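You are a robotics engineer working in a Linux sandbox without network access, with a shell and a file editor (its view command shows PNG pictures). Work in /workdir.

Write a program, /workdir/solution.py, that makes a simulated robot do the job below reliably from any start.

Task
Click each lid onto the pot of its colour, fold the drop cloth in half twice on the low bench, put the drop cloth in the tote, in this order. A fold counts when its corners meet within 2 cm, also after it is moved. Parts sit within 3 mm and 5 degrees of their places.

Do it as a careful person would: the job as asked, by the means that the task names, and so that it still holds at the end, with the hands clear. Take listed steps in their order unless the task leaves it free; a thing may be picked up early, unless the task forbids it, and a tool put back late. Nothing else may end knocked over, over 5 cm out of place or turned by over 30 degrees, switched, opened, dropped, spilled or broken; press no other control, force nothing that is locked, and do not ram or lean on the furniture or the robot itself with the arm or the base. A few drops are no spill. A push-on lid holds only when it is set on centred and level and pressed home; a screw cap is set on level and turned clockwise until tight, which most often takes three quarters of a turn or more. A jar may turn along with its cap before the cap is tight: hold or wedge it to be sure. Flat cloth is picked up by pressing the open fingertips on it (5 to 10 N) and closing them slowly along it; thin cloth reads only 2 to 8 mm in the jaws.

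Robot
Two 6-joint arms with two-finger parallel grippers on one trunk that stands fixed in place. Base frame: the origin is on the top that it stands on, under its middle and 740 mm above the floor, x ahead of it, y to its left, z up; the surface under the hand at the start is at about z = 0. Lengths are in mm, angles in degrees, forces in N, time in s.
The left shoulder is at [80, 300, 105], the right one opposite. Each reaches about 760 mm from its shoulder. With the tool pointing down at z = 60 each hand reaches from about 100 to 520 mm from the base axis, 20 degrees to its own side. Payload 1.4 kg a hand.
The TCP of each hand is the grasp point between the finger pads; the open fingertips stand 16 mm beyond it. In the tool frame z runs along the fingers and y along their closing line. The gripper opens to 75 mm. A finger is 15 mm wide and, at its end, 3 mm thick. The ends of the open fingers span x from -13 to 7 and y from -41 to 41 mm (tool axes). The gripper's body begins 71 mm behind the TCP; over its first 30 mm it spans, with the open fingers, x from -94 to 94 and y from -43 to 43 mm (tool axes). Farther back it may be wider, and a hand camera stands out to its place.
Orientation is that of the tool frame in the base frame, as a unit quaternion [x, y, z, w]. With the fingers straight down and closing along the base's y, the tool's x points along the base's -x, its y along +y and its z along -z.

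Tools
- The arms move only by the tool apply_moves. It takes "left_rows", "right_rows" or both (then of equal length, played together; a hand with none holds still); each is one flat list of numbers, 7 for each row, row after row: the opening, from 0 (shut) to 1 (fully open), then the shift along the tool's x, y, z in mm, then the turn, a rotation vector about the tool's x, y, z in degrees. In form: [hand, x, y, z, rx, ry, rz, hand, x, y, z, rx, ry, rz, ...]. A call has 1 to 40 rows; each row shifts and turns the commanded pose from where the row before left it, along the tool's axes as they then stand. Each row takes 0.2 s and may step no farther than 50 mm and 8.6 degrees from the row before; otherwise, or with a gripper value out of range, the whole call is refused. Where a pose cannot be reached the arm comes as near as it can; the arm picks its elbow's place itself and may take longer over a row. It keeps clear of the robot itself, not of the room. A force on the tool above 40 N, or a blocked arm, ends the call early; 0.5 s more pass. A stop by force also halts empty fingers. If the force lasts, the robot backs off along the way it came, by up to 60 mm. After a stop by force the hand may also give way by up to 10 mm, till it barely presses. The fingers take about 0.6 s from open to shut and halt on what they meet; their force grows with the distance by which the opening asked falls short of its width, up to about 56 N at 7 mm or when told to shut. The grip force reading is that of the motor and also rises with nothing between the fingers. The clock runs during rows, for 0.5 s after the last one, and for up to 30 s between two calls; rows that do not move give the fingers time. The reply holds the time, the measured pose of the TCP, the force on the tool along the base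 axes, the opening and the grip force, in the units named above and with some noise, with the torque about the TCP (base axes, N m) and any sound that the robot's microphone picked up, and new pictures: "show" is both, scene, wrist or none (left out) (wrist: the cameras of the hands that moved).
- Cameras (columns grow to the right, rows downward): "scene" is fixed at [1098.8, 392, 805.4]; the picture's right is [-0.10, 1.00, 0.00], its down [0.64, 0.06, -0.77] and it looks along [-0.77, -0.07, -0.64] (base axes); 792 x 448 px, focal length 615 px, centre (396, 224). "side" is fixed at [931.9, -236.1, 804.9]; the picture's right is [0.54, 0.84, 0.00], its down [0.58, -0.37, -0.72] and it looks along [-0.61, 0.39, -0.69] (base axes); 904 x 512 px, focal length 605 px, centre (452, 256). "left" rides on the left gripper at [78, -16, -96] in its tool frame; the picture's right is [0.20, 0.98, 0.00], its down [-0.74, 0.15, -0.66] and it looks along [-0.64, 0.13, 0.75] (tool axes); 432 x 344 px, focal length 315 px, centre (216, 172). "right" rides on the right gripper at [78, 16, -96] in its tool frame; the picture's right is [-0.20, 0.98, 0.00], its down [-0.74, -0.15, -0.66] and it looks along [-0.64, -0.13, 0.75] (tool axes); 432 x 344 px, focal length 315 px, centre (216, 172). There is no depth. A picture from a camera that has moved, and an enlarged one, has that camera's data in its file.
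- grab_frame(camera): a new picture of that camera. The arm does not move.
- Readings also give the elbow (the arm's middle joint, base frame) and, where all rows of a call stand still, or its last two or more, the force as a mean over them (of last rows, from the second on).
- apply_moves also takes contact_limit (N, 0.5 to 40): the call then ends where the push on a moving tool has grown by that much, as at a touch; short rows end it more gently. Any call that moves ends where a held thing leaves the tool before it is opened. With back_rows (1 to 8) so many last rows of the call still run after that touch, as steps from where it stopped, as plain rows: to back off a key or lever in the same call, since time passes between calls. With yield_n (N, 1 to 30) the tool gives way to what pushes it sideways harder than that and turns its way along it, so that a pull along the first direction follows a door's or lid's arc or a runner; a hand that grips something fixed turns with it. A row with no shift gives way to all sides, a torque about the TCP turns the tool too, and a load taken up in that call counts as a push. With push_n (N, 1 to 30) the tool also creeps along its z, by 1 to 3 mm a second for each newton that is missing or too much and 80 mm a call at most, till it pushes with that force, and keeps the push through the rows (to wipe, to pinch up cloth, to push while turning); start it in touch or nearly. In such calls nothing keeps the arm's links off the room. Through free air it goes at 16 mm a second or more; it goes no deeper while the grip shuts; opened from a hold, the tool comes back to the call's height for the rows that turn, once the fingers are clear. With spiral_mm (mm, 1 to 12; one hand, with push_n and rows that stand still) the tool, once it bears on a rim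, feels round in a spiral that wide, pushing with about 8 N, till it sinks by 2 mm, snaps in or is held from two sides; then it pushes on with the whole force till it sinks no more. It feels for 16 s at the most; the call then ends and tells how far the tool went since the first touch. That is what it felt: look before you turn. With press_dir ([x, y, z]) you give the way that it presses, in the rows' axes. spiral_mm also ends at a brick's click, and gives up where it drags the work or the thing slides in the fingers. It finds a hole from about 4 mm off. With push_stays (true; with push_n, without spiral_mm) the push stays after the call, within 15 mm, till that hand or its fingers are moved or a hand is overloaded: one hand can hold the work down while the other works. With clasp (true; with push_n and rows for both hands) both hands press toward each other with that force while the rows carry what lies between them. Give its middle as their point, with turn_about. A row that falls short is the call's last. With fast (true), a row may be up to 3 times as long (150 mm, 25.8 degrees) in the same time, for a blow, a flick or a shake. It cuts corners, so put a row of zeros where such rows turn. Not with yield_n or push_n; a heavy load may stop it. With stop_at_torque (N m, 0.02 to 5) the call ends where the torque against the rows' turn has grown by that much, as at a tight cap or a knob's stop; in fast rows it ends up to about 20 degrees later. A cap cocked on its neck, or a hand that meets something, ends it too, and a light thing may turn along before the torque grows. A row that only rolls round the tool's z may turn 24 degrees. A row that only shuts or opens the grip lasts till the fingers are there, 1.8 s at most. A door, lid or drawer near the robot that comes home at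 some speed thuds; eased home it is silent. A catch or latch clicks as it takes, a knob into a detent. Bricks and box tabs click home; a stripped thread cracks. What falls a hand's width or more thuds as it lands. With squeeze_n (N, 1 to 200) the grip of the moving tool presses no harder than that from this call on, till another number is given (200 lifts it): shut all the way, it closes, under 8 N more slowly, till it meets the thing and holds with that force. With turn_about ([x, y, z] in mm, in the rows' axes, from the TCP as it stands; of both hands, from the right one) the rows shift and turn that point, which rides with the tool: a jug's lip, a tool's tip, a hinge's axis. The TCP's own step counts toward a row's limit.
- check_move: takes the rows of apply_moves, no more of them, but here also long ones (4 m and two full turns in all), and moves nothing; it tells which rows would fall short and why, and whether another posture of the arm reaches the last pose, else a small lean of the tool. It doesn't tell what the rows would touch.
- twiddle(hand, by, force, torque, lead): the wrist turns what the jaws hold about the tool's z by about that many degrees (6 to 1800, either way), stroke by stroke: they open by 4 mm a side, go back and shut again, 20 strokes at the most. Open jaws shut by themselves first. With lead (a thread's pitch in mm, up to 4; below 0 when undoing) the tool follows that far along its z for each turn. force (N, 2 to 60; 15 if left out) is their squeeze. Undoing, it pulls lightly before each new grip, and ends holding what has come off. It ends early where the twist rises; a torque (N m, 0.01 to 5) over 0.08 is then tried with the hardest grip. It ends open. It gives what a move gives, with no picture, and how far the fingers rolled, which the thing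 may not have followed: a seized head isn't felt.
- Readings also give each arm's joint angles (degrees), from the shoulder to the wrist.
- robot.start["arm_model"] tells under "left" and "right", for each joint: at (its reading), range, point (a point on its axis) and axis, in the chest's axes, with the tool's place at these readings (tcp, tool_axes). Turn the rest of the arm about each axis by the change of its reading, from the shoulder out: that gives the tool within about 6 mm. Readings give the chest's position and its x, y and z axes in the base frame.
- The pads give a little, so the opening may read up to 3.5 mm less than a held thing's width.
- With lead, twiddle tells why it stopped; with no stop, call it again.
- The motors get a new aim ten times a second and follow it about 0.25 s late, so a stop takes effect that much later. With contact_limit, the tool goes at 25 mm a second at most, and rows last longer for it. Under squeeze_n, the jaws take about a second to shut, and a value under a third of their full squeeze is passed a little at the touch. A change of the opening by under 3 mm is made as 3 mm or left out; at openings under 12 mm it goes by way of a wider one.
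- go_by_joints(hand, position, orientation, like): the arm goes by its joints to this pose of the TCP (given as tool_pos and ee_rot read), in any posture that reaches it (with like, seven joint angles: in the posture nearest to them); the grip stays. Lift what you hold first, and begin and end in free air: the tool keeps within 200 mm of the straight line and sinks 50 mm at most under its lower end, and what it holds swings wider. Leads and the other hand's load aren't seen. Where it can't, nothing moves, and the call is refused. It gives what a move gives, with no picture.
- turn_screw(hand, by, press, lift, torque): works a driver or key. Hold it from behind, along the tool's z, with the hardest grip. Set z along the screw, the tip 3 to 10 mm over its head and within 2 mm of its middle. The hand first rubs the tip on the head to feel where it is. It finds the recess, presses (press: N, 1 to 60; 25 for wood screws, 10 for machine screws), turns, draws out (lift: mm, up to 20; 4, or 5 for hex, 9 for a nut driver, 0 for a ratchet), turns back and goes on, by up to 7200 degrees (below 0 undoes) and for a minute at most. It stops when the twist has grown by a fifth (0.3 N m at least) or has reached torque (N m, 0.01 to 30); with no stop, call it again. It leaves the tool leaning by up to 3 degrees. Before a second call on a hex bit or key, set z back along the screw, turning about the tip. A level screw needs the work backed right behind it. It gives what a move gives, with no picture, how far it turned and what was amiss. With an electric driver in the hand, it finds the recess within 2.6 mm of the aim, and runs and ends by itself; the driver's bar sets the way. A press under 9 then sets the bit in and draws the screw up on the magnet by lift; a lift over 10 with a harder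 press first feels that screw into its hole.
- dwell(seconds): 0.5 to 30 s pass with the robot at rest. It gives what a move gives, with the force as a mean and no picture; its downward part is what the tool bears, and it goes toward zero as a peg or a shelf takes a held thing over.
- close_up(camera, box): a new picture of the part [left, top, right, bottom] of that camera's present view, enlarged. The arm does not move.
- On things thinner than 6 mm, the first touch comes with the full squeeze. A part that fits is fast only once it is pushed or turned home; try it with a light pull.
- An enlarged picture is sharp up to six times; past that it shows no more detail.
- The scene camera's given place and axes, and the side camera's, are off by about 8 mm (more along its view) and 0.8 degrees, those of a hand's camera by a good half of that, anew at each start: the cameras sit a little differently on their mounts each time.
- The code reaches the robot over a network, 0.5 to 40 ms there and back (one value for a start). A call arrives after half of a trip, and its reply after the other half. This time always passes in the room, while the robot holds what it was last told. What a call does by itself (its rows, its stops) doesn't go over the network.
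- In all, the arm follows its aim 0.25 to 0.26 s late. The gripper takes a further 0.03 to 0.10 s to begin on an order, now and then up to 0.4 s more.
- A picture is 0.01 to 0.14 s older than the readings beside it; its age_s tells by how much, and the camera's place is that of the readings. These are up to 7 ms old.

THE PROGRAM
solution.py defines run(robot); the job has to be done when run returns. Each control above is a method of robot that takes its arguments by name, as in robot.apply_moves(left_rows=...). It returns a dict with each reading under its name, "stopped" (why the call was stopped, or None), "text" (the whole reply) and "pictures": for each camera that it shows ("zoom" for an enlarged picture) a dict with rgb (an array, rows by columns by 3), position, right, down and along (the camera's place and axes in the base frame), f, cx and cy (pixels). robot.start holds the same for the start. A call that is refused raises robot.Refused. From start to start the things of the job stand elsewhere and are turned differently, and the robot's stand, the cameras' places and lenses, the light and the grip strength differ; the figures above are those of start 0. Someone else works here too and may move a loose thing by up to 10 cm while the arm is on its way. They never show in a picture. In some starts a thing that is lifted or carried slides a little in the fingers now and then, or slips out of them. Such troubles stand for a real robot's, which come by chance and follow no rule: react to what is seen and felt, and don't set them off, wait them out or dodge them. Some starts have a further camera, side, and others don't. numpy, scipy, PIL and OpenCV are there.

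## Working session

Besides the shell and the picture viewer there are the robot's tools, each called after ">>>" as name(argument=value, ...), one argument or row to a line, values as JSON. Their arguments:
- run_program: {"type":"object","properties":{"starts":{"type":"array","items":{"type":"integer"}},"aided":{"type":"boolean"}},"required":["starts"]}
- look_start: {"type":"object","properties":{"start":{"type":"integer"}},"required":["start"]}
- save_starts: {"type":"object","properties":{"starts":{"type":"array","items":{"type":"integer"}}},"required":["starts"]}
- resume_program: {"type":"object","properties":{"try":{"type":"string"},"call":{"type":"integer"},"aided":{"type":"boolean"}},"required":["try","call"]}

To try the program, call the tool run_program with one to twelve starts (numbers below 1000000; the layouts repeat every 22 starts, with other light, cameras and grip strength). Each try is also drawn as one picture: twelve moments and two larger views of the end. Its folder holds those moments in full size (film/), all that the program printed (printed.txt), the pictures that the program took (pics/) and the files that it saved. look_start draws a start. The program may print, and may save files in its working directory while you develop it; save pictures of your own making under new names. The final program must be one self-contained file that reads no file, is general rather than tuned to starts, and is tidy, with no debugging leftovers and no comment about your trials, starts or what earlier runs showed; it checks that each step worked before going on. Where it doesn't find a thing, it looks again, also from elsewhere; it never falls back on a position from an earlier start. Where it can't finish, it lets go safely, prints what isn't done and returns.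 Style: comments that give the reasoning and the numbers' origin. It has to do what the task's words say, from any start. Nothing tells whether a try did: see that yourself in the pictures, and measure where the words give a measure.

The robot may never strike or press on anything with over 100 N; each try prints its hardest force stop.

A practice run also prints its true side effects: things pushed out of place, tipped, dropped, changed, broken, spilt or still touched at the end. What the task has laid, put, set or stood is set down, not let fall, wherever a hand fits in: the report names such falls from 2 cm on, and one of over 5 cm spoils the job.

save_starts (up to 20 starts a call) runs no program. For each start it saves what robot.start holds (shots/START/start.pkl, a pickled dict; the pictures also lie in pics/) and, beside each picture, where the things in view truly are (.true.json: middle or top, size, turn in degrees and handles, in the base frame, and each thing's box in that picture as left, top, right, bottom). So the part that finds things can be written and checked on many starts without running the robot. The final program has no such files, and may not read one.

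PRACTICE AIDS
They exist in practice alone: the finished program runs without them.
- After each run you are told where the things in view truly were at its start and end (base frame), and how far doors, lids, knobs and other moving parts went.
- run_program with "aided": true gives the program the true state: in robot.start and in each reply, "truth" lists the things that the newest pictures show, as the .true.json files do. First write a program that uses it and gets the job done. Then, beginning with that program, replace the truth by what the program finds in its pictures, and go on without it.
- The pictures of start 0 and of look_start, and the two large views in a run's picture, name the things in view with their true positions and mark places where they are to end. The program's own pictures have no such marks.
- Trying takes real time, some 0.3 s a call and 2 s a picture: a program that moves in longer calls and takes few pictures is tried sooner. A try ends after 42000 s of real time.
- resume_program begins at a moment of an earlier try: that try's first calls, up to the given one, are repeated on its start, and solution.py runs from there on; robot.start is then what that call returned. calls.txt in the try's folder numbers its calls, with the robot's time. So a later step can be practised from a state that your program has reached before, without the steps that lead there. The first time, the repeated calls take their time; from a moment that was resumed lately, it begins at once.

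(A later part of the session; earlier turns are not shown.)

```bash
cd /workdir; grep -v carry runs/070*/notes.txt | cut -c1-220; cd dev; python3 ks.py 070 ' F' 6
```

```text
0:    ! 1135.00 None ['taken']
0: [519.7 166.2   0. ] 60.15 251.89 1
4: stack 0.92 Corner([439.5  22. ] in 114 angle 90 straight 0.00 hems [ 0.5 -0. ]) expected [435.1  18.7   1. ]
4: pinch left Corner([439.5  22. ] in 114 angle 90 straight 0.00 hems [ 0.5 -0. ]) yaw -74.85 lean 10.00
8: pressed [-2.   1.5 -4. ] [1.4, 0.0, 8.5] level -0.49
10: shut [-1.6  2.  -2.8] 2.00 58.80
11: MAX 19 xy 19 o 2.00 yaw -75.33
14: ## g t=1159 [[320, 246, 36], [310, 260, 34], [312, 263, 47], [321, 210, 32]] sides [17 13 55 36] [('l', 2, 255, 2.0, 'r')]
14: MAX 56 xy 54 tip [331.5 220.1 298.3] yaw -49
17: ## g t=1162 [[293, 289, 131], [267, 298, 128], [270, 303, 137], [313, 263, 130]] sides [27 10 59 32] [('l', 2, 268, 2.0, 'r')]
17: MAX 59 xy 59 tip [306.  272.1 401.2] yaw -25
20: ## g t=1166 [[318, 539, 125], [292, 537, 121], [292, 542, 131], [353, 527, 123]] sides [26 11 63 37] [('l', 2, 264, 2.0, 'r')]
20: MAX 63 xy 63 tip [327.1 522.7 392.2] yaw 6
23: ## g t=1168 [[314, 537, 39], [282, 549, 41], [288, 549, 47], [333, 515, 34]] sides [34  8 57 29] [('l', 2, 258, 2.0, 'r')]
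23: MAX 62 xy 61 tip [322.6 523.3 301.7] yaw -19
26: ## g t=1171 [[381, 609, 5], [351, 629, 5], [357, 624, 9], [398, 581, 5]] sides [36  8 59 32] [('l', 2, 252, 2.0, 'r')]
26: MAX 67 xy 67 tip [382.  586.8 257.6] yaw -34
29: ## g t=1174 [[379, 615, 5], [354, 636, 5], [361, 631, 6], [404, 586, 5]] sides [32  8 62 38] [('l', 0, 175, 2.0, 'r')]
29: MAX 71 xy 71 tip [442.7 658.2 163. ] yaw -64
32: ## s0 t=1176 [[379, 615, 5], [354, 636, 5], [361, 632, 6], [404, 586, 5]] sides [32  8 62 38] [('l', 0, 136, 2.0, 'r')]
32: MAX 71 xy 71 tip [478.1 685.9  70. ] yaw -64 want -64 clear 47
35: ## s1 t=1177 [[380, 616, 5], [355, 637, 5], [363, 633, 6], [407, 587, 5]] sides [32  9 63 39] [('l', 0, 135, 2.0, 'r')]
35: MAX 72 xy 72 tip [485.8 696.2  25. ] yaw -65 want -64 clear 20
42: ## end t=1186 [[380, 616, 5], [355, 637, 5], [363, 633, 6], [407, 587, 5]] sides [32  9 63 39] []
42: MAX 72 xy 72
18
```

View /workdir/view/a.png

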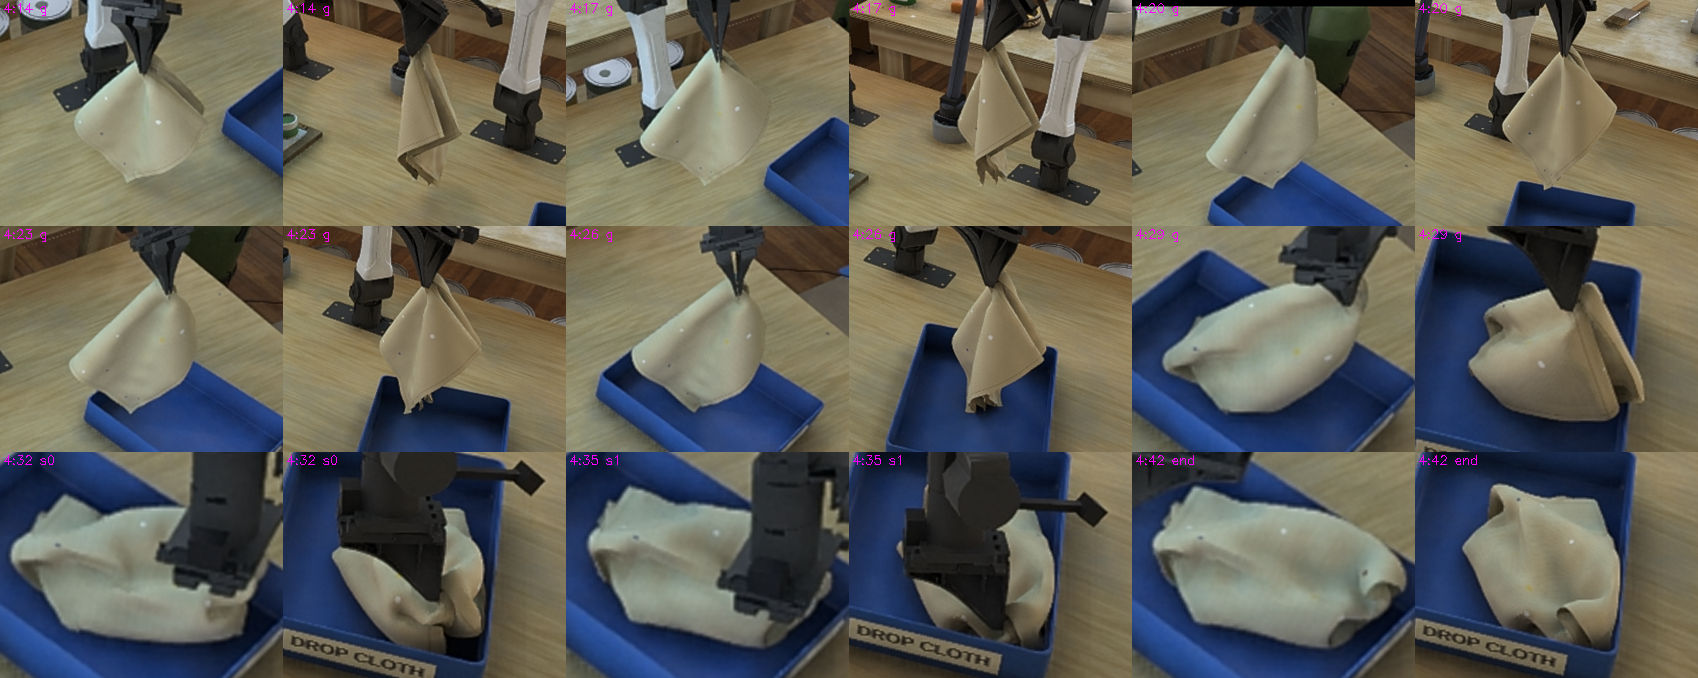

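```bash
cd /workdir; grep -v carry runs/066*/notes.txt | cut -c1-200 | head -12; grep -v carry runs/064*/notes.txt | cut -c1-200 | head -30; cd dev; cat > two.py <<'EOF'
from kept import *
ims=[]
for r in ('064','066'):
    for s in shots(r)[:4]:
        im=s.rgb
        if not s.hand:
            c=s.pixel(np.array([500,180,0.]));h=130/s.mm_per_pixel(np.array([500,180,0.]));k=210/h
            im=cv2.warpAffine(im,np.array([[k,0,210-k*c[0]],[0,k,170-k*c[1]]]),(420,340),flags=cv2.INTER_CUBIC)
        else: im=cv2.resize(im,(420,340))
        ims.append(label(im,s.name+' '+s.tag))
sheet(ims,4,'/workdir/view/a.png')
EOF
python3 two.py
```

```text
0:    ! 1135.00 None ['taken']
0: [519.7 166.2   0. ] 60.15 251.89 1
4: pinch left Corner([514. 172.] in 200 angle 90 straight 0.00 hems [0. 0.]) yaw 20.19 lean 10.00
7: pressed [-1.2  2.9 -2.3] [-0.7, -0.6, 7.6] level 1.00
9: shut [-5.8 12.6 -0.5] 2.40 58.50
12: ## shut t=1152 [[329, 292, 3], [328, 298, 13], [333, 283, 15], [330, 295, 1]] sides [11 15 18  3] [('l', 2, 184, 2.4, 'r')]
12: MAX 19 xy 16
15: ## s0 t=1154 [[338, 296, 3], [339, 307, 4], [346, 301, 14], [338, 299, 1]] sides [11 13 15  3] [('l', 2, 195, 2.4, 'r')]
15: MAX 15 xy 11 tip [535. 250.  20.] yaw 34 want 35 clear 32
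18: ## s1 t=1158 [[335, 298, 2], [314, 323, 1], [284, 334, 1], [337, 299, 1]] sides [32 31 63  2] [('l', 3, 161, 2.4, 'r')]
18: MAX 64 xy 64 tip [480. 370.  40.] yaw 72 want 72 clear 52
21: ## s2 t=1160 [[335, 299, 2], [276, 352, 1], [244, 357, 1], [337, 300, 1]] sides [ 79  32 109   2] [('l', 1, 177, 2.4, 'r')]
0:    ! 1135.00 None ['taken']
0: [519.7 166.2   0. ] 60.15 251.89 1
4: stack 0.69 Corner([518.7 189.8] in 201 angle 90 straight 0.00 hems [-0.1  5.9]) expected [519.7 166.2   1. ]
4: pinch left Corner([518.7 189.8] in 201 angle 90 straight 0.00 hems [-0.1  5.9]) yaw 15.19 lean 10.00
7: pressed [-2.6  1.9 -3.4] [-0.5, -0.2, 5.8] level 0.57
9: shut [-1.3 -2.7 -2.3] 2.40 59.00
12: ## shut t=1152 [[312, 292, 4], [315, 296, 10], [321, 280, 15], [312, 295, 1]] sides [ 7 17 22  4] [('l', 2, 200, 2.4, 'r')]
12: MAX 22 xy 17
15: ## s0 t=1154 [[324, 294, 5], [325, 299, 11], [336, 286, 15], [323, 296, 1]] sides [ 7 17 21  4] [('l', 2, 198, 2.4, 'r')]
15: MAX 22 xy 17 tip [535. 250.  20.] yaw 29 want 29 clear 30
18: ## s1 t=1157 [[284, 279, 5], [282, 283, 11], [298, 279, 15], [282, 280, 1]] sides [ 7 16 21  4] [('l', 2, 198, 2.4, 'r')]
18: MAX 21 xy 16 tip [480. 370.  40.] yaw 65 want 66 clear 54
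21: ## s2 t=1160 [[281, 298, 3], [277, 300, 10], [292, 305, 14], [279, 297, 1]] sides [ 8 16 20  3] [('l', 2, 193, 2.4, 'r')]
21: MAX 20 xy 16 tip [393.7 455.1  88. ] yaw -266 want 95 clear 32
24: ## s3 t=1163 [[267, 416, 12], [264, 413, 19], [277, 404, 24], [269, 415, 1]] sides [ 8 16 26 11] [('l', 0, 202, 2.4, 'r')]
24: MAX 27 xy 16 tip [373.1 573.7  80. ] yaw -266 want 94 clear 26
27: ## s4 t=1165 [[281, 500, 5], [278, 501, 11], [288, 494, 19], [287, 484, 5]] sides [ 6 14 17 17] [('l', 2, 207, 2.4, 'r')]
27: MAX 20 xy 19 tip [401.2 663.8  55. ] yaw 82 want 83 clear 43
30: ## s5 t=1168 [[292, 617, 5], [290, 621, 9], [294, 609, 16], [288, 601, 5]] sides [ 6 14 14 16] [('l', 1, 212, 2.4, 'r')]
30: MAX 20 xy 20 tip [489.3 702.3  20. ] yaw 59 want 58 clear 14
36: ## end t=1173 [[292, 617, 5], [290, 621, 9], [294, 609, 15], [288, 601, 5]] sides [ 6 14 14 16] []
36: MAX 20 xy 20
```

View /workdir/view/a.png

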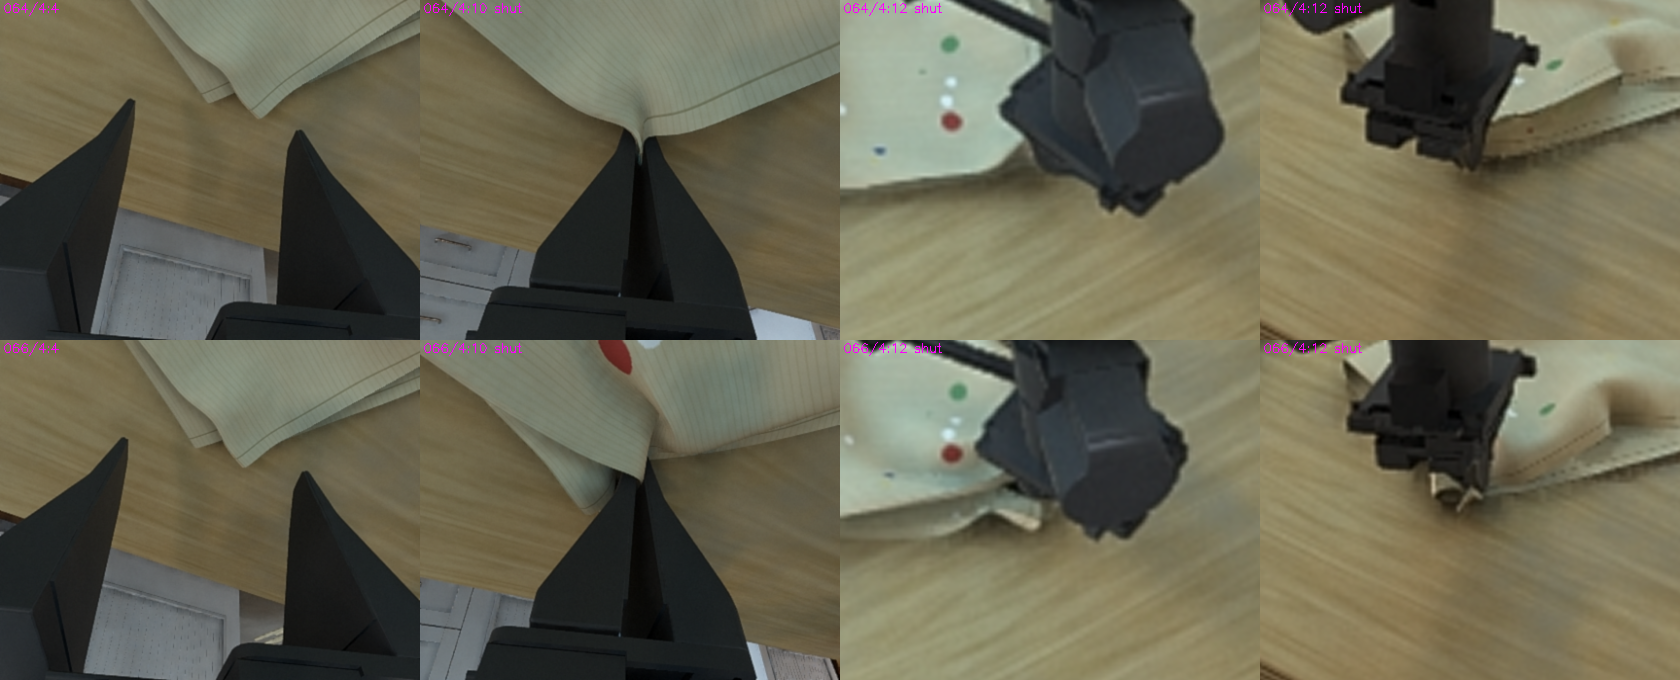

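```bash
cd /workdir; sed -n 1,215p src/c_sight.py
```

```text
# ----------------------------------------------------------------------------
# Seeing the coloured things: outlines are matched in pictures, and one least
# squares fit settles the things' places and the errors of cameras and arms.
# ----------------------------------------------------------------------------

# Hue, its spread and the least saturation. Yellow is narrow: bare wood lies next to it.
HUES = {"red": (358, 22, 0.40), "yellow": (52, 11, 0.55),
        "green": (135, 40, 0.28), "blue": (220, 22, 0.42)}
RING = along(np.linspace(0, 2 * np.pi, 48, endpoint=False))


def colour_scores(rgb):
    hsv = cv2.cvtColor(cv2.GaussianBlur(rgb.astype(np.float32) / 255, (0, 0), 0.7),
                       cv2.COLOR_RGB2HSV)
    lit = np.clip(hsv[..., 2] / 0.08 - 1, 0, 1)
    return {name: (np.clip(2 - 1.3 * np.abs((hsv[..., 0] - hue + 180) % 360 - 180) / spread, 0, 1)
                   * np.clip((hsv[..., 1] - saturation) / 0.25 + 0.5, 0, 1) * lit)
            for name, (hue, spread, saturation) in HUES.items()}


def colour_tints(rgb):
    """How far each pixel leans to each colour, above what bare wood shows. Unlike the
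    scores, this still steps at an outline under glare or in deep shade."""
    r, g, b = np.moveaxis(cv2.GaussianBlur(rgb.astype(np.float32), (0, 0), 0.7), 2, 0)
    total = r + g + b + 50
    return {"red": np.maximum((r - g - 0.5 * np.maximum(g - b, 0)) / total, -0.03),
            "yellow": np.maximum((np.minimum(r, g) - b) / total, 0.07),
            "green": np.maximum((g - np.maximum(r, b)) / total, -0.01),
            "blue": np.maximum((b - np.maximum(r, g)) / total, 0.0)}


def shifts(directions):
    """Twists (speed at the origin, turn; one a column) of shifts along these rows."""
    return np.vstack([directions.T, 0 * directions.T])


def turns(axes, points):
    """Twists of turns about axes through points."""
    return np.vstack([np.cross(points, axes).T, axes.T])


class Shot(View):
    """A view that knows where the arms hide things."""

    def __init__(self, picture):
        super().__init__(picture)
        self.hidden = np.zeros(self.rgb.shape[:2], np.uint8)

    @cached_property
    def scores(self):
        return colour_scores(self.rgb)

    @cached_property
    def tints(self):
        return {colour: tint + 0.04 * self.scores[colour]
                for colour, tint in colour_tints(self.rgb).items()}

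    def hide(self, centres, radii, parts):
        depth = (centres - self.place) @ self.axes[2]
        rim = RING[::4] @ self.axes
        for part in parts:
            part = part[depth[part] > 15]
            if len(part):
                pixels = self.pixel(centres[part, None] + radii[part, None, None] * rim)
                pixels = np.clip(pixels, -9000, 9000).reshape(-1, 2).astype(np.int32)
                cv2.fillConvexPoly(self.hidden, cv2.convexHull(pixels), 1)

    def sees(self, points):
        return self.shows(points) & (self.sample(self.hidden, points) == 0)


class FixedShot(Shot):
    def __init__(self, picture, errors, arms):
        super().__init__(picture)
        self.errors = errors
        self.update()
        for arm in arms:
            centres, radii = arm.bulk(arm.q)
            self.hide(centres, radii + 12, ARM_PARTS)

    def update(self):
        (place, axes), error = self.told, self.errors.value
        self.place = place + error[:3] @ axes
        self.axes = axes @ from_rotvec(error[3:] @ axes).T
        self.twists = {self.errors: np.hstack([shifts(axes), turns(axes, self.place)])}


class HandShot(Shot):
    # What the joints are off in one picture, beyond the arm's error model.
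    PLAY = np.array([0.15, 0.06, 0.06, 0.08, 0.08, 0.08]) * DEG

    def __init__(self, picture, arm, other):
        super().__init__(picture)
        self.arm, self.reading, self.slack = arm, arm.reading.copy(), arm.slack
        self.opening = arm.opening
        self.play = Unknown(self.PLAY)
        place, tool = arm.forward(arm.reading)
        self.mount = (self.told[0] + arm.drift - place) @ tool, self.told[1] @ tool
        self.update()
        centres, radii = arm.bulk(arm.q, arm.opening)
        self.hide(centres, radii + arm.blur, ARM_PARTS[-2:])
        centres, radii = other.bulk(other.q)
        self.hide(centres, radii + 12, ARM_PARTS)

    def update(self):
        errors = self.arm.errors
        self.q = self.arm.true_angles(self.reading) - [self.slack, 0, 0, 0, 0, 0] + self.play.value
        points, axes, self.tool = self.arm.chain(self.q)
        self.tcp = points[6]
        self.place = self.tcp + self.tool @ (self.mount[0] + errors.value[12:15])
        self.axes = self.mount[1] @ (self.tool @ from_rotvec(errors.value[15:18])).T
        joints = turns(axes, points[:6])
        self.twists = {self.play: joints, errors: np.hstack(
            [joints - shifts(self.arm.lever.T), joints * (self.reading - USUAL_POSTURE),
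             shifts(self.tool.T), turns(self.tool.T, self.place), shifts(np.eye(3))])}


class Body:
    """A thing of one colour. Its pose is the middle of its foot and a rotation vector."""

    def __init__(self, colour, place, give, yaw=0.0):
        self.colour, self.yaw = colour, yaw
        self.pose = Unknown(give, np.r_[place, 0, 0, 0])

    @property
    def place(self):
        return self.pose.value[:3]

    @property
    def axes(self):
        return from_rotvec(self.pose.value[3:]) @ turn(2, self.yaw)

    @property
    def twists(self):
        return {self.pose: np.hstack([shifts(np.eye(3)), turns(np.eye(3), self.place)])}

    def hides(self, points, eye):
        """Whether the thing, taken as an upright cylinder, is in the way to the eye."""
        way = eye - points
        last = np.maximum((self.place[2] + self.HEIGHT + 1 - points[:, 2]) / way[:, 2], 0)
        first = np.clip((self.place[2] - 1 - points[:, 2]) / way[:, 2], 0, last)
        nearest = ((self.place - points) * way)[:, :2].sum(1) / norm(way[:, :2]) ** 2
        passing = points + way * np.clip(nearest, first, last)[:, None]
        return (norm((passing - self.place)[:, :2]) < self.RADIUS + 2) & (last > 0)

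    def distance(self, points):
        top = self.place[2] + self.HEIGHT + self.RADIUS * norm(self.axes[:2, 2])
        return post_distance(points, self.place, self.RADIUS, top)

    @staticmethod
    def arc(radius, z, chosen, up=0):
        """Points, tangents and the ways out of the colour, of part of a level circle."""
        ring = RING[chosen]
        return radius * ring + z * UP, np.cross(UP, ring), 0 * ring + up * UP if up else ring


# Sizes of the things, fitted to views from all round. Lids and pots stand on a board.
BOARD_TOP = 12.0


class Lid(Body):
    RADIUS, HEIGHT = 24.8, 13.0
    GIVE = [50, 50, 8, 12 * DEG, 12 * DEG, 1e-4]  # it may lean over the board's edge
    LEVELS = (BOARD_TOP, 0.0, 50.0)  # on the board, on the bench, on the pots

    def settle(self):
        """A lid that is nearly level at the board's height lies flat on it."""
        if abs(self.place[2] - BOARD_TOP) < 3 and norm(self.pose.value[3:]) < 11 * DEG:
            self.pose.expected[2] = BOARD_TOP
            self.pose.give[2:5] = 0.3, 0.3 * DEG, 0.3 * DEG

    def outline(self, eye):
        front = RING @ unit(eye * [1, 1, 0]) - self.RADIUS / max(norm(eye[:2]), 1)
        return [self.arc(self.RADIUS, self.HEIGHT, front < -0.1),
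                self.arc(self.RADIUS, 1.4, front > 0.25)]

    @classmethod
    def pattern(cls, towards):
        """Points in and round the colour, for an eye that lies this way."""
        front = (RING[::3] @ towards > 0)[:, None]
        inside = np.vstack([RING[::4] * 20, RING[::12] * 9]) + cls.HEIGHT * UP
        return inside, RING[::3] * (cls.RADIUS + 6) + np.where(front, 0, cls.HEIGHT) * UP


class Pot(Body):
    """White, with a coloured band low on its wall and paint below its rim."""
    RADIUS, BORE, HEIGHT, PAINT, BAND = 21.25, 18.9, 42.0, 34.4, (8.7, 27.4)
    LEVELS = (BOARD_TOP,)
    GIVE = [50, 50, 0.3, 0.2 * DEG, 0.2 * DEG, 1e-4]

    def outline(self, eye):
        front = RING @ unit(eye * [1, 1, 0])
        wall = front - self.RADIUS / max(norm(eye[:2]), 1) > 0.3
        # The near rim hides this much of the paint.
        shade = (self.HEIGHT - self.PAINT) * norm(eye[:2]) / (eye[2] - self.HEIGHT) / self.BORE / 2
        return [self.arc(self.BORE, self.HEIGHT, front > shade + 0.2),
                self.arc(self.BORE, self.PAINT, front < -shade - 0.1),
                self.arc(self.RADIUS, self.BAND[1], wall, 1),
                self.arc(self.RADIUS, self.BAND[0], wall, -1)]

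    @classmethod
    def pattern(cls, towards):
        front = along(heading(towards) + np.array([-0.7, -0.25, 0.25, 0.7]))
        inside = [RING[::8] * 9 - 4 * towards + cls.PAINT * UP, front * cls.RADIUS + 21 * UP]
        return np.vstack(inside), np.vstack([front * cls.RADIUS + 37 * UP,
                                             RING[::6] * (cls.RADIUS + 1) + cls.HEIGHT * UP])


class Tote(Body):
    HALF, HEIGHT, WALL, FLOOR = np.array([155.0, 120]), 60.0, 6.0, 4.0
    GIVE = [50, 50, 0.3, 0.1 * DEG, 0.1 * DEG, 20 * DEG]

    def outline(self, eye):
```

```bash
cd /workdir; grep -n "class Tote" -A75 src/c_sight.py | head -110; sed -n 1,383p src/d_survey.py | grep -n "def \|class "; grep -n "def look_again" -A32 src/d_survey.py; grep -n "def survey" -A50 src/d_survey.py;  grep -n "def fixed_shots" -A25 src/d_survey.py; grep -n "def park" -A36 src/d_survey.py; grep -n "def fit_lids" -A40 src/e_lids.py
```

```text
211:class Tote(Body):
212-    HALF, HEIGHT, WALL, FLOOR = np.array([155.0, 120]), 60.0, 6.0, 4.0
213-    GIVE = [50, 50, 0.3, 0.1 * DEG, 0.1 * DEG, 20 * DEG]
214-
215-    def outline(self, eye):
216-        parts = []
217-        for k, out in enumerate(RING[::12]):
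218-            way = np.cross(UP, out)
219-            wall, length = self.HALF[k % 2], self.HALF[1 - k % 2]
220-            z = 0 if eye @ out > wall else self.HEIGHT
221-            points = out * wall + z * UP + np.linspace(-0.8, 0.8, 16)[:, None] * length * way
222-            parts.append((points, 0 * points + way, 0 * points + out))
223-        return parts
224-
225-    @classmethod
226-    def pattern(cls, towards):
227-        x, y = grid(np.linspace(-1, 1, 5), np.linspace(-1, 1, 5))
228-        edge = np.maximum(np.abs(x), np.abs(y)) == 1
229-        inside = np.c_[np.c_[x, y] * (cls.HALF - 12), 0 * x + cls.HEIGHT]
230-        outside = np.c_[np.c_[x, y] * (cls.HALF + 12), 0 * x][edge]
231-        outside[outside @ towards < 0, 2] = cls.HEIGHT
232-        return inside, outside
233-
234-    def hides(self, points, eye):
235-        return np.zeros(len(points), bool)
236-
237-    def distance(self, points):
238-        """To the walls and the floor: a hand may go inside."""
239-        yaw = heading(self.axes[:, 0])
240-        solid = box_distance(points, self.place, yaw, np.r_[self.HALF, self.HEIGHT])
241-        hollow = box_distance(points, self.place + (500 + self.FLOOR) * UP, yaw,
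242-                              np.r_[self.HALF - self.WALL, 500])
243-        above = np.maximum(points[..., 2] - self.HEIGHT, 0)
244-        return np.maximum(solid, np.where(hollow < 0, np.hypot(hollow, above), -np.inf))
245-
246-
247-def pattern_fit(shot, colour, kind, places, yaw=0.0):
248-    """How well such a thing at each of these places explains the picture, up to 1."""
249-    axes = turn(2, yaw)
250-    inside, outside = kind.pattern(unit((shot.place - places.mean(0)) * [1, 1, 0]) @ axes)
251-    score = shot.scores[colour]
252-    return (shot.sample(score, places[:, None] + inside @ axes.T).mean(1)
253-            - shot.sample(score, places[:, None] + outside @ axes.T).mean(1))
254-
255-
256-class Sighting:
257-    """Pixels that belong to points of a body; each counts across its edge only."""
258-
259-    def __init__(self, shot, body, points, pixels, normals, noise=1.0):
260-        self.shot, self.body, self.noise = shot, body, noise
261-        self.points, self.pixels, self.normals = points, pixels, normals
262-        self.visible = len(points)  # how many points of the outline were in sight
263-
264-    @property
265-    def share(self):
266-        return len(self.points) / self.visible
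267-
268-    def misfit(self):
269-        shot, body = self.shot, self.body
270-        points = body.place + self.points @ body.axes.T
271-        pixels = shot.pixel(points)
272-        depth = (points - shot.place) @ shot.axes[2]
273-        slope = np.c_[self.normals * shot.f, -((pixels - shot.centre) * self.normals).sum(1)]
274-        slope = slope @ shot.axes / (depth[:, None] * self.noise)
275-        wrench = np.hstack([slope, np.cross(points, slope)])
276-        parts = {unknown: wrench @ twist for unknown, twist in body.twists.items()}
277-        for unknown, twist in shot.twists.items():
278-            parts[unknown] = parts.get(unknown, 0) - wrench @ twist
279-        return ((pixels - self.pixels) * self.normals).sum(1) / self.noise, parts
280-
281-    @classmethod
282-    def of_points(cls, shot, body, points, pixels, noise):
283-        return cls(shot, body, np.repeat(points, 2, 0), np.repeat(pixels, 2, 0),
284-                   np.tile(np.eye(2), (len(points), 1)), noise)
285-
286-
12:class Clutter:
16:    def distance(points):
20:class Fingers:
23:    def __init__(self, shot):
27:    def place(self):
31:    def axes(self):
35:    def twists(self):
41:def sight_fingers(shots):
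66:def densest(shots, colours, size):
78:def square_round(centre, half, step, z):
83:def quality(sightings):
93:def trace(shots, body, known, reach):
101:def seek(shots, colour, kind, places, known):
128:def seek_tote(shot, around):
139:class Surveyor(Mover):
140:    def __init__(self, robot):
153:    def bodies(self):
159:    def fixed_shots(self, points=None):
176:    def hand_shot(self, arm):
182:    def blocked(self, arm, q, points):
193:    def park(self, points, arms=None):
211:    def refit(self, rounds=3):
216:    def align(self, shot, reach, others=()):
235:    def discover(self, shots, around, span=260):
249:    def add_shot(self, shot, reach, around):
258:    def viewpoints(self, arm, targets, count):
284:    def calibrate(self, arm, board):
304:    def rematch(self, shots):
312:    def find_lids(self, shots):
324:    def survey(self):
359:    def board_pose(self):
369:    def look_again(self, arm):
369:    def look_again(self, arm):
370-        """Finds pots and loose lids anew, with the fixed cameras and from four sides with
371-        this arm's. What the older pictures told of the cameras and arms is kept."""
372-        self.things = [Clutter]
373-        self.park(square_round(self.board, 200, 40, 20))
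374-        shots = self.fixed_shots(box_corners(self.board + 30 * UP, [320, 280, 30]))
375-        for q in self.viewpoints(arm, [self.board], 4):
376-            path = self.route(arm, q)
377-            if path is not None and self.follow({arm: path}, 260):
378-                shots.append(self.hand_shot(arm))
379-        self.pots = {}  # the old ones stay in the old pictures; the board may have shifted since
380-        for colour, lid in self.capped.items():
381-            self.capped[colour] = Lid(colour, lid.place, [20, 20, 1, DEG, DEG, 1e-4])
382-            trace(shots, self.capped[colour], [], 12)
383-        self.find_lids(shots)
324:    def survey(self):
325-        self.things = [Clutter]
326-        x, y = grid(np.arange(200, 651, 75), np.arange(-600, 851, 75))
327-        self.park(np.c_[x, y, 0 * x])
328-        shots = self.fixed_shots()
329-        board = densest(shots, ("red", "yellow", "green"), 110)
330-        tote = densest(shots, ("blue",), 90)
331-        self.park(np.vstack([square_round(board, 160, 40, 20), square_round(tote, 150, 100, 30)]))
332-
333-        shots = self.fixed_shots(box_corners(board + 30 * UP, [260, 220, 30]))
334-        for shot in sorted(shots, key=lambda s: s.mm_per_pixel(board) / s.axes[2, 2] ** 2):
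335-            self.add_shot(shot, 45, board)
336-        if self.pots:
337-            board = at_height(np.mean([body.place for body in self.bodies], 0), 0)
338-        self.board = board
339-        shots = self.fixed_shots(box_corners(tote + 30 * UP, [280, 260, 30]))
340-        found, sure = max((seek_tote(shot, tote) for shot in shots), key=lambda pair: pair[1],
341-                          default=(None, 0))
342-        if sure > 0.5:
343-            self.tote = found
344-            for shot in shots:
345-                for reach in (20, 10, 4):
346-                    seen = match_all(shot, [found], reach)
347-                    adjust(self.sightings + seen, [found.pose, *self.cameras.values()], 2)
348-                self.sightings += seen
349-
350-        for arm in sorted(self.arms, key=lambda arm: norm(arm.base - board)):
351-            self.calibrate(arm, board)
352-            self.park(square_round(board, 160, 40, 20), [arm])
353-        self.find_lids(list({s.shot: None for s in self.sightings}))
354-        if self.pots and self.lids:
355-            self.lid_side = unit(np.median([lid.place for lid in self.lids.values()], 0)
356-                                 - np.mean([pot.place for pot in self.pots.values()], 0))
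357-
358-    @property
359-    def board_pose(self):
360-        """The board's middle and yaw. The pots stand in a row along it, 36 mm off its middle,
361-        and the lids lie on the other side."""
362-        places = at_height([pot.place for pot in self.pots.values()] or [self.board], 0)
363-        if len(places) < len(HUES):
364-            return self.board, 0.0
365-        row = np.linalg.svd(places - places.mean(0))[2][0]
366-        across = np.cross(UP, row)
367-        return places.mean(0) + 36 * np.sign(across @ self.lid_side) * across, heading(row)
368-
369-    def look_again(self, arm):
370-        """Finds pots and loose lids anew, with the fixed cameras and from four sides with
371-        this arm's. What the older pictures told of the cameras and arms is kept."""
372-        self.things = [Clutter]
373-        self.park(square_round(self.board, 200, 40, 20))
374-        shots = self.fixed_shots(box_corners(self.board + 30 * UP, [320, 280, 30]))
159:    def fixed_shots(self, points=None):
160-        """A picture from each fixed camera, enlarged to these points if any are given."""
161-        shots = []
162-        for name, wide in self.wide.items():
163-            if points is None:
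164-                picture = self.robot.grab_frame(camera=name)["pictures"][name]
165-            else:
166-                wide.update()
167-                pixels = wide.pixel(points)
168-                low, high = np.maximum(pixels.min(0), 0), np.minimum(pixels.max(0), wide.size)
169-                if np.any(high - low < 20):
170-                    continue
171-                box = [int(v) for v in (*low, *high)]
172-                picture = self.robot.close_up(camera=name, box=box)["pictures"]["zoom"]
173-            shots.append(FixedShot(picture, wide.errors, self.arms))
174-        return shots
175-
176-    def hand_shot(self, arm):
177-        """A row at rest lets the arm settle, and gives picture and readings together."""
178-        self.take(self.robot.apply_moves(**{arm.name + "_rows": [arm.grip] + [0.0] * 6},
179-                                         show="wrist"))
180-        return HandShot(self.reply["pictures"][arm.name], arm, self.other(arm))
181-
182-    def blocked(self, arm, q, points):
183-        """The share of the fixed cameras' lines of sight to the points that the arm cuts."""
184-        centres, radii = arm.bulk(q)
193:    def park(self, points, arms=None):
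194-        """Draws the arms in, out of the fixed cameras' way to these points."""
195-        for arm in arms or self.arms:
196-            yaws, postures = grid(np.arange(0, 121, 15) * arm.side, np.arange(3))
197-            bends = np.array([[-32, 12, -10], [-12, -8, -10], [15, -20, -10]])[postures]
198-            q = arm.true_angles(np.c_[yaws, bends, 0 * yaws, 0 * yaws] * DEG)
199-            q = np.vstack([arm.q, q[self.is_free(arm, q)]])
200-            cost = self.blocked(arm, q, points) + 0.012 * norm(q - arm.q)
201-            cost += (arm.forward(q)[0][:, 2] < 135) | (q[:, 0] * arm.side < -5 * DEG)
202-            for k in np.argsort(cost)[:12]:
203-                if k == 0:
204-                    break
205-                path = self.route(arm, q[k])
206-                if path is not None and self.follow({arm: path}, 260):
207-                    break
208-
209-    # -- calibration ----------------------------------------------------------
210-
211-    def refit(self, rounds=3):
212-        unknowns = {u: None for s in self.sightings for u in (*s.shot.twists, *s.body.twists)}
213-        if unknowns:
214-            adjust(self.sightings, list(unknowns), rounds)
215-
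216-    def align(self, shot, reach, others=()):
217-        """Lays a new picture on the known things, from up to so many mm off. Gives the
218-        sightings that fit, and leaves the shot's own pose there."""
219-        own = shot.play if isinstance(shot, HandShot) else shot.errors
220-        give, before = own.give, own.value.copy()
221-        if isinstance(shot, HandShot):
222-            own.give = np.full(6, max(reach / 25, 0.3) * DEG)
223-        if reach > 14:
224-            scale = min(shot.mm_per_pixel(body.place) for body in self.bodies)
225-            adjust(rough_shift(shot, self.bodies, min(reach / scale, 75)), [own])
226-        found = lock_on(shot, self.bodies, [own], min(reach, 14), others)
227-        own.give = give
228-        found = [s for s in found if s.share > 0.5]
229-        if sum(len(s.points) for s in found) < 25:
234:    def fit_lids(self):
235-        """Gives what could not be done."""
236-        undone = []
237-        for colour in sorted(HUES, key=lambda c: norm(self.pots[c].place) if c in self.pots else 0):
238-            tried = []
239-            for tries_left in range(5, -1, -1):
240-                try:
241-                    self.fit_lid(colour, tried)
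242-                    break
243-                except Trouble as trouble:
244-                    note('trouble:', trouble)
245-                    if not tries_left:
246-                        undone.append(str(trouble))
247-                    self.look_again(min(self.arms, key=lambda arm: norm(arm.base - self.board)))
248-        return undone
```

```bash
cd /workdir; grep -v carry runs/062*/notes.txt | cut -c1-230; sed -n 95,271p src/b_motion.py; sed -n 128,158p src/d_survey.py; sed -n 312,323p src/d_survey.py; cat dev/lay.py
```

```text
0: turn (array([450.1,  71.5,  62. ]), array([286.2, 170.7,  62. ]), 0.85) gap 34.48 [array([12.]), array([24.])]
2: stack 0.95 Corner([319.8 293.2] in 273 angle 90 straight 0.00 hems [6.6 3.6]) expected [318.3 268.2   1. ]
3: stack 0.17 Corner([478.  101.8] in 208 angle 90 straight 0.00 hems [-1.6 -1.8]) expected [521.6 145.2   1. ]
5: ## creep t=1112 [[309, 283, 8], [277, 171, 83], [286, 171, 66], [310, 286, 1]] sides [138  19 134   7] [('l', 2, 3, 2.4, 'r'), ('r', 2, 190, 1.4, 'r')]
5: turn (array([467.2, 122.1,  38. ]), array([303.2, 221.4,  38. ]), 1) gap 23.03 [array([24.]), array([12.])]
7: stack 0.73 Corner([302.5 290.5] in 288 angle 90 straight 0.00 hems [-0.   4.6]) expected [319.8 293.2   1. ]
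8: stack 0.82 Corner([517.8 164.1] in 194 angle 90 straight 0.00 hems [ 7.3 -0.2]) expected [523.1 170.1   1. ]
10: ## creep t=1117 [[310, 284, 9], [298, 225, 61], [303, 223, 43], [310, 286, 1]] sides [79 18 76  8] [('l', 2, 5, 2.4, 'r'), ('r', 2, 189, 1.4, 'r')]
10: turn (array([466.3, 134.9,  28. ]), array([302.3, 234.1,  28. ]), 1) gap 37.48 [array([24.]), array([24.])]
12: stack 0.60 Corner([301.2 291.5] in 290 angle 90 straight 0.00 hems [-1.1  3.1]) expected [308.5 288.8   1. ]
13: stack 0.92 Corner([519.7 166.2] in 195 angle 90 straight 0.00 hems [8.1 0.9]) expected [511.8 165.8   1. ]
15: ## creep t=1121 [[310, 284, 9], [296, 240, 49], [304, 235, 33], [310, 287, 1]] sides [61 18 61  8] [('l', 2, 5, 2.4, 'r'), ('r', 2, 191, 1.4, 'r')]
15: turn (array([488.8, 164.4,  15. ]), array([309.5, 269. ,  15. ]), 1) gap 34.95 [array([30.]), array([12.])]
17: placed left [-0.8  0.6  0.6] yaw off 83.16 level -6.53
20: placed right [0.2 1.5 1.1] yaw off 99.59 level 25.24
23: ## placed t=1129 [[310, 292, 3], [307, 270, 36], [313, 268, 18], [311, 295, 1]] sides [39 19 31  3] [('l', 2, 6, 2.4, 'r'), ('r', 2, 203, 1.4, 'r')]
30: ## folded t=1135 [[310, 292, 3], [302, 299, 13], [312, 284, 15], [311, 295, 1]] sides [14 18 17  3] []

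    def send(self, aims, grips=None, **options):
        """Takes each arm's aims, one a row. False if the robot stopped on the way."""
        count = len(next(iter(aims.values())))
        poses = {arm: arm.forward(np.vstack([arm.aim, aims[arm]])) for arm in aims}
        rows = {arm: [] for arm in aims}
        stride = 3 if options.get("fast") else 1
        for k in range(count):
            steps = {arm: (p[k + 1] - p[k], to_rotvec(r[k].T @ r[k + 1]))
                     for arm, (p, r) in poses.items()}
            parts = int(max(max(norm(shift) / ROW_SHIFT, norm(rotvec) / ROW_TURN)
                            for shift, rotvec in steps.values()) / stride) + 1
            for arm, (shift, rotvec) in steps.items():
                if grips and arm in grips:
                    arm.grip = float(np.clip(grips[arm][k], 0, 1))
                for i in range(parts):
                    axes = poses[arm][1][k] @ from_rotvec(rotvec * i / parts)
                    rows[arm].append([arm.grip, *(shift @ axes / parts), *(rotvec / parts / DEG)])
        for first in range(0, len(next(iter(rows.values()))), 40):
            try:
                self.take(self.robot.apply_moves(**options, **{
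                    arm.name + "_rows": np.round(rows[arm][first:first + 40], 4).ravel().tolist()
                    for arm in rows}))
                short = "out of reach" in self.reply["text"]
                self.stop = self.reply["stopped"] or ("out of reach" if short else None)
            except self.robot.Refused as refusal:
                self.stop = str(refusal)
                note('refused', refusal)
            if self.stop:
                for arm in aims:
                    self.reset_aim(arm)
                return False
        for arm in aims:
            arm.aim = np.array(aims[arm][-1])
        return True

    def reset_aim(self, arm):
        """After a stop the robot's own aim is unknown. Going to where the hand is sets it."""
        try:
            self.take(self.robot.go_by_joints(
                hand=arm.name, position=self.reply[arm.name + "_tool_pos"],
                orientation=self.reply[arm.name + "_ee_rot"]))
        except self.robot.Refused:
            pass
        arm.aim, arm.lead = arm.reading.copy(), np.zeros(6)

    def take(self, reply):
        self.reply = reply
        self.sounds += " ".join(line for line in reply["text"].split("\n") if "heard" in line)
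        for arm in self.arms:
            arm.read(reply)

    def follow(self, paths, speed=180.0, rest=0, ease=(2, 3)):
        """Plays paths of true joint angles (of equal length) together, at this speed of
        the TCP in mm/s, easing in and out over so many rows. Each joint's aim leads by its
        friction."""
        cost = 0
        for arm, path in paths.items():
            if arm.room_in_joints(path).min() < min(arm.room_in_joints(arm.q), 0) - 0.5 * DEG:
                raise Trouble(f"the {arm.name} arm cannot reach")
            place, tool = arm.forward(path)
            angle = norm(to_rotvec(np.swapaxes(tool[:-1], 1, 2) @ tool[1:]))
            angle = np.maximum(angle, np.abs(np.diff(path, axis=0)).max(1) / 1.5)
            cost = np.maximum(cost, np.maximum(norm(np.diff(place, axis=0)) / (0.2 * speed),
                                               angle / (DEG * np.clip(speed / 25, 3, 7.5))))
        cost = np.r_[0, np.cumsum(cost + 1e-9)]
        rows = np.arange(1, int(cost[-1] + sum(ease) / 2) + 1)
        pace = np.minimum(1, np.minimum(rows / ease[0], rows[::-1] / ease[1]))
        marks = np.cumsum(pace) / pace.sum() * cost[-1]
        aims = {}
        for arm, path in paths.items():
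            wanted = arm.read_angles(np.stack([np.interp(marks, cost, j) for j in path.T], 1))
            trail = arm.friction(wanted)
            trail[:, 0] += BACKLASH
            now = arm.reading - [arm.slack, 0, 0, 0, 0, 0]
            # What friction does not explain of the present lag is sag; it holds nearby.
            sag = np.clip(arm.aim - arm.reading - arm.lead, -1.5 * DEG, 1.5 * DEG)
            leads = []
            for step, most in zip(np.diff(np.vstack([now, wanted]), axis=0), trail):
                # The lead builds up over the first half degree of a joint's travel.
                arm.lead = np.clip(arm.lead + 4 * step, -most, most)
                arm.slack = np.clip(arm.slack + 4 * step[0], -BACKLASH, BACKLASH)
                leads.append(arm.lead)
            fade = np.exp(-norm(wanted - now) / (40 * DEG))[:, None]
            aims[arm] = np.clip(wanted + leads + sag * fade, arm.low, arm.high)
            aims[arm] = np.vstack([aims[arm]] + [aims[arm][-1]] * rest)
        return self.send(aims)

    def wait(self, arm, rows=2):
        return self.send({arm: [arm.aim] * rows})

    def set_jaws(self, openings, rows=1):
        """Brings the jaws of these arms to these widths in so many rows."""
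        grips = {arm: np.linspace(arm.grip, width / JAW, rows + 1)[1:]
                 for arm, width in openings.items()}
        return self.send({arm: [arm.aim] * rows for arm in openings}, grips)

    def straight(self, arm, place, tool=None, speed=120.0, rest=0):
        pose = arm.pose
        line = pose_line(pose, (place, pose[1] if tool is None else tool))
        return self.follow({arm: arm.inverse(*line)}, speed, rest)

    def nudge(self, arm, shift):
        """A small, exact shift of the fingertips by the three big joints. A joint that turns
        back must first wind its spring through the friction; that is done in parts, so that
        it does not overshoot."""
        step = np.linalg.solve(arm.jacobian(arm.q, arm.tip)[:, :3], shift)
        step[np.abs(step) < 0.04 * DEG] = 0
        way, most = np.sign(step), arm.friction(arm.q)[:3] + [BACKLASH, 0, 0]
        wound = way * arm.lead[:3] / most
        lead = np.where(way == 0, arm.lead[:3], way * most * np.clip(wound + 0.25, 0.25, 1))
        start, before = arm.aim, arm.reading
        aim = start + np.r_[0.9 * step + lead - arm.lead[:3], 0, 0, 0]
        played = self.send({arm: [start + (aim - start) * t for t in (0.5, 0.85, 1, 1)]})
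        moved = (arm.reading - before)[:3]
        slack = np.clip(arm.slack + moved[0], -BACKLASH, BACKLASH)
        moved[0] -= slack - arm.slack
        arm.slack = slack
        arm.lead[:3] = np.where(way * moved > 0.05 * DEG, way * most,
                                np.clip(lead + 0.9 * step, -most, most))
        return played

    def settle(self, arm, tip, tolerance=1.5, tries=4):
        for _ in range(tries):
            error = tip - arm.tip
            pushing = norm(self.reply[arm.name + "_force"]) > 12
            if norm(error) < tolerance or pushing or not self.nudge(arm, error):
                break

    def bear(self, arm, force, rest_aim, rows=3):
        """Winds the joints' springs so that the fingertips push with just this force. A
        plain shift of the soft arm into the work would also drag it sideways."""
        aim = rest_aim + arm.jacobian(arm.q, arm.tip).T @ force / STIFFNESS
        return self.send({arm: np.linspace(arm.aim, aim, rows + 1)[1:]})

    # -- free travel ----------------------------------------------------------

    def route(self, arm, goal):
        """A clear path to the goal: the straight one in the joints, or over postures
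        with the hand raised and drawn in."""
        start = arm.q

        def wide_enough(gaps, way):
            """25 mm, or near an end of the way as much as is there."""
            ends = np.minimum(gaps[0] + 0.1 * way, max(gaps[-1], 4) + 0.1 * (way[-1] - way))
            return np.all(gaps > np.minimum(25, ends - 4))

        def raised(q, shoulder, elbow):
            pitch = min(-8 * DEG, q[1:4].sum() - (shoulder + elbow) * DEG)
            return np.r_[q[0], shoulder * DEG, elbow * DEG, pitch, 0.5 * q[4], q[5]]

        def lifted(q, by):
            return q - np.array([0, by, by, -by / 2, 0, 0]) * DEG

        options = [[]]
        for by in (6, 12, 20):
            options += [[lifted((start + goal) / 2, by)], [lifted(start, by), lifted(goal, by)]]
        for posture in ((0, -15), (-20, 0), (-35, 15)):
            high = [raised(start, *posture), raised(goal, *posture)]
            options += [high, [lifted(start, 8), *high, lifted(goal, 8)]]
        for vias in options:
            stops = [start, *(np.clip(via, *arm.ends(6 * DEG)) for via in vias), goal]
            path = np.vstack([joint_line(a, b) for a, b in zip(stops, stops[1:])])
            way = np.r_[0, np.cumsum(norm(np.diff(arm.forward(path)[0], axis=0)))]
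            if (wide_enough(self.clearance(arm, path), way)
                    and wide_enough(self.gap_between(arm, path), way)):
                return path
        return None

    def travel(self, arm, goal, speed=240.0, rest=0):
        for _ in range(2):
            path = self.route(arm, goal)
            if path is None:
                raise Trouble(f"no clear way for the {arm.name} arm")
            if self.follow({arm: path}, speed, rest):
                return
        raise Trouble(f"the {arm.name} arm was stopped: {self.stop}")
def seek_tote(shot, around):
    places = square_round(around, 150, 10, 0)
    yaws = np.arange(-90, 90, 6) * DEG
    fits = np.array([pattern_fit(shot, "blue", Tote, places, yaw) for yaw in yaws])
    yaw, place = np.unravel_index(fits.argmax(), fits.shape)
    tote = Tote("blue", places[place], Tote.GIVE, yaws[yaw])
    sightings = lock_on(shot, [tote], [tote.pose], 22)
    share = sightings[0].share if sightings else 0
    return tote, share * min(1, fits.max() + 0.3)


class Surveyor(Mover):
    def __init__(self, robot):
        super().__init__(robot)
        pictures = robot.start["pictures"]
        self.cameras = {name: Unknown(np.repeat([7, 12, 0.6 * DEG], [2, 1, 3]))
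                        for name in ("scene", "side") if name in pictures}
        self.wide = {name: FixedShot(pictures[name], errors, ())
                     for name, errors in self.cameras.items()}
        self.mounts = {arm: HandShot(pictures[arm.name], arm, self.other(arm)) for arm in self.arms}
        self.pots, self.lids, self.capped, self.tote = {}, {}, {}, None
        self.board, self.lid_side = None, np.zeros(3)  # about its middle; from pots to lids
        self.sightings = []

    @property
    def bodies(self):
        return [*self.pots.values(), *self.lids.values(), *self.capped.values(),
                *([self.tote] if self.tote else [])]

    # -- taking pictures ------------------------------------------------------

    def find_lids(self, shots):
        """One picture cannot tell a lid's height, so they are sought again in all together."""
        self.sightings = [s for s in self.sightings if s.body not in self.lids.values()]
        self.lids = {}
        near = sorted(shots, key=lambda shot: shot.mm_per_pixel(self.board))
        self.discover([shot for shot in near if shot.shows(self.board, -150)][:10], self.board, 320)
        self.rematch(shots)
        for lid in self.lids.values():
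            lid.settle()
        self.rematch(shots)
        self.things = self.bodies

# synthetic states for all layouts
from pl import *
import lib,copy,types
from lib import *
LAY=pickle.load(open('layouts.pkl','rb'))
def layout(n,kind=None):
    m=state('049_start4',kind or lib.Folder,'once')
    b,t,yaw=LAY[n];b=np.array([b[0],b[1],0.])
    for k in ('middle','near'): m.__dict__.pop(k,None)
    m.board=b;m.lid_side=np.array([0,-1.,0])
    m.pots={c:Pot(c,b+[dx,36,12],Pot.GIVE) for c,dx in zip('abcd',(-100,-33,33,100))}
    m.capped={c:Lid(c,at_height(p.place,47),Lid.GIVE) for c,p in m.pots.items()};m.lids={}
    m.tote=Tote('blue',np.array([t[0],t[1],0.]),Tote.GIVE,(yaw-90)*DEG);m.things=m.bodies
    for a in m.arms: a.errors.value[:]=0;a.local[:]=0;a.slack=0;a.hold=None
    return m
```

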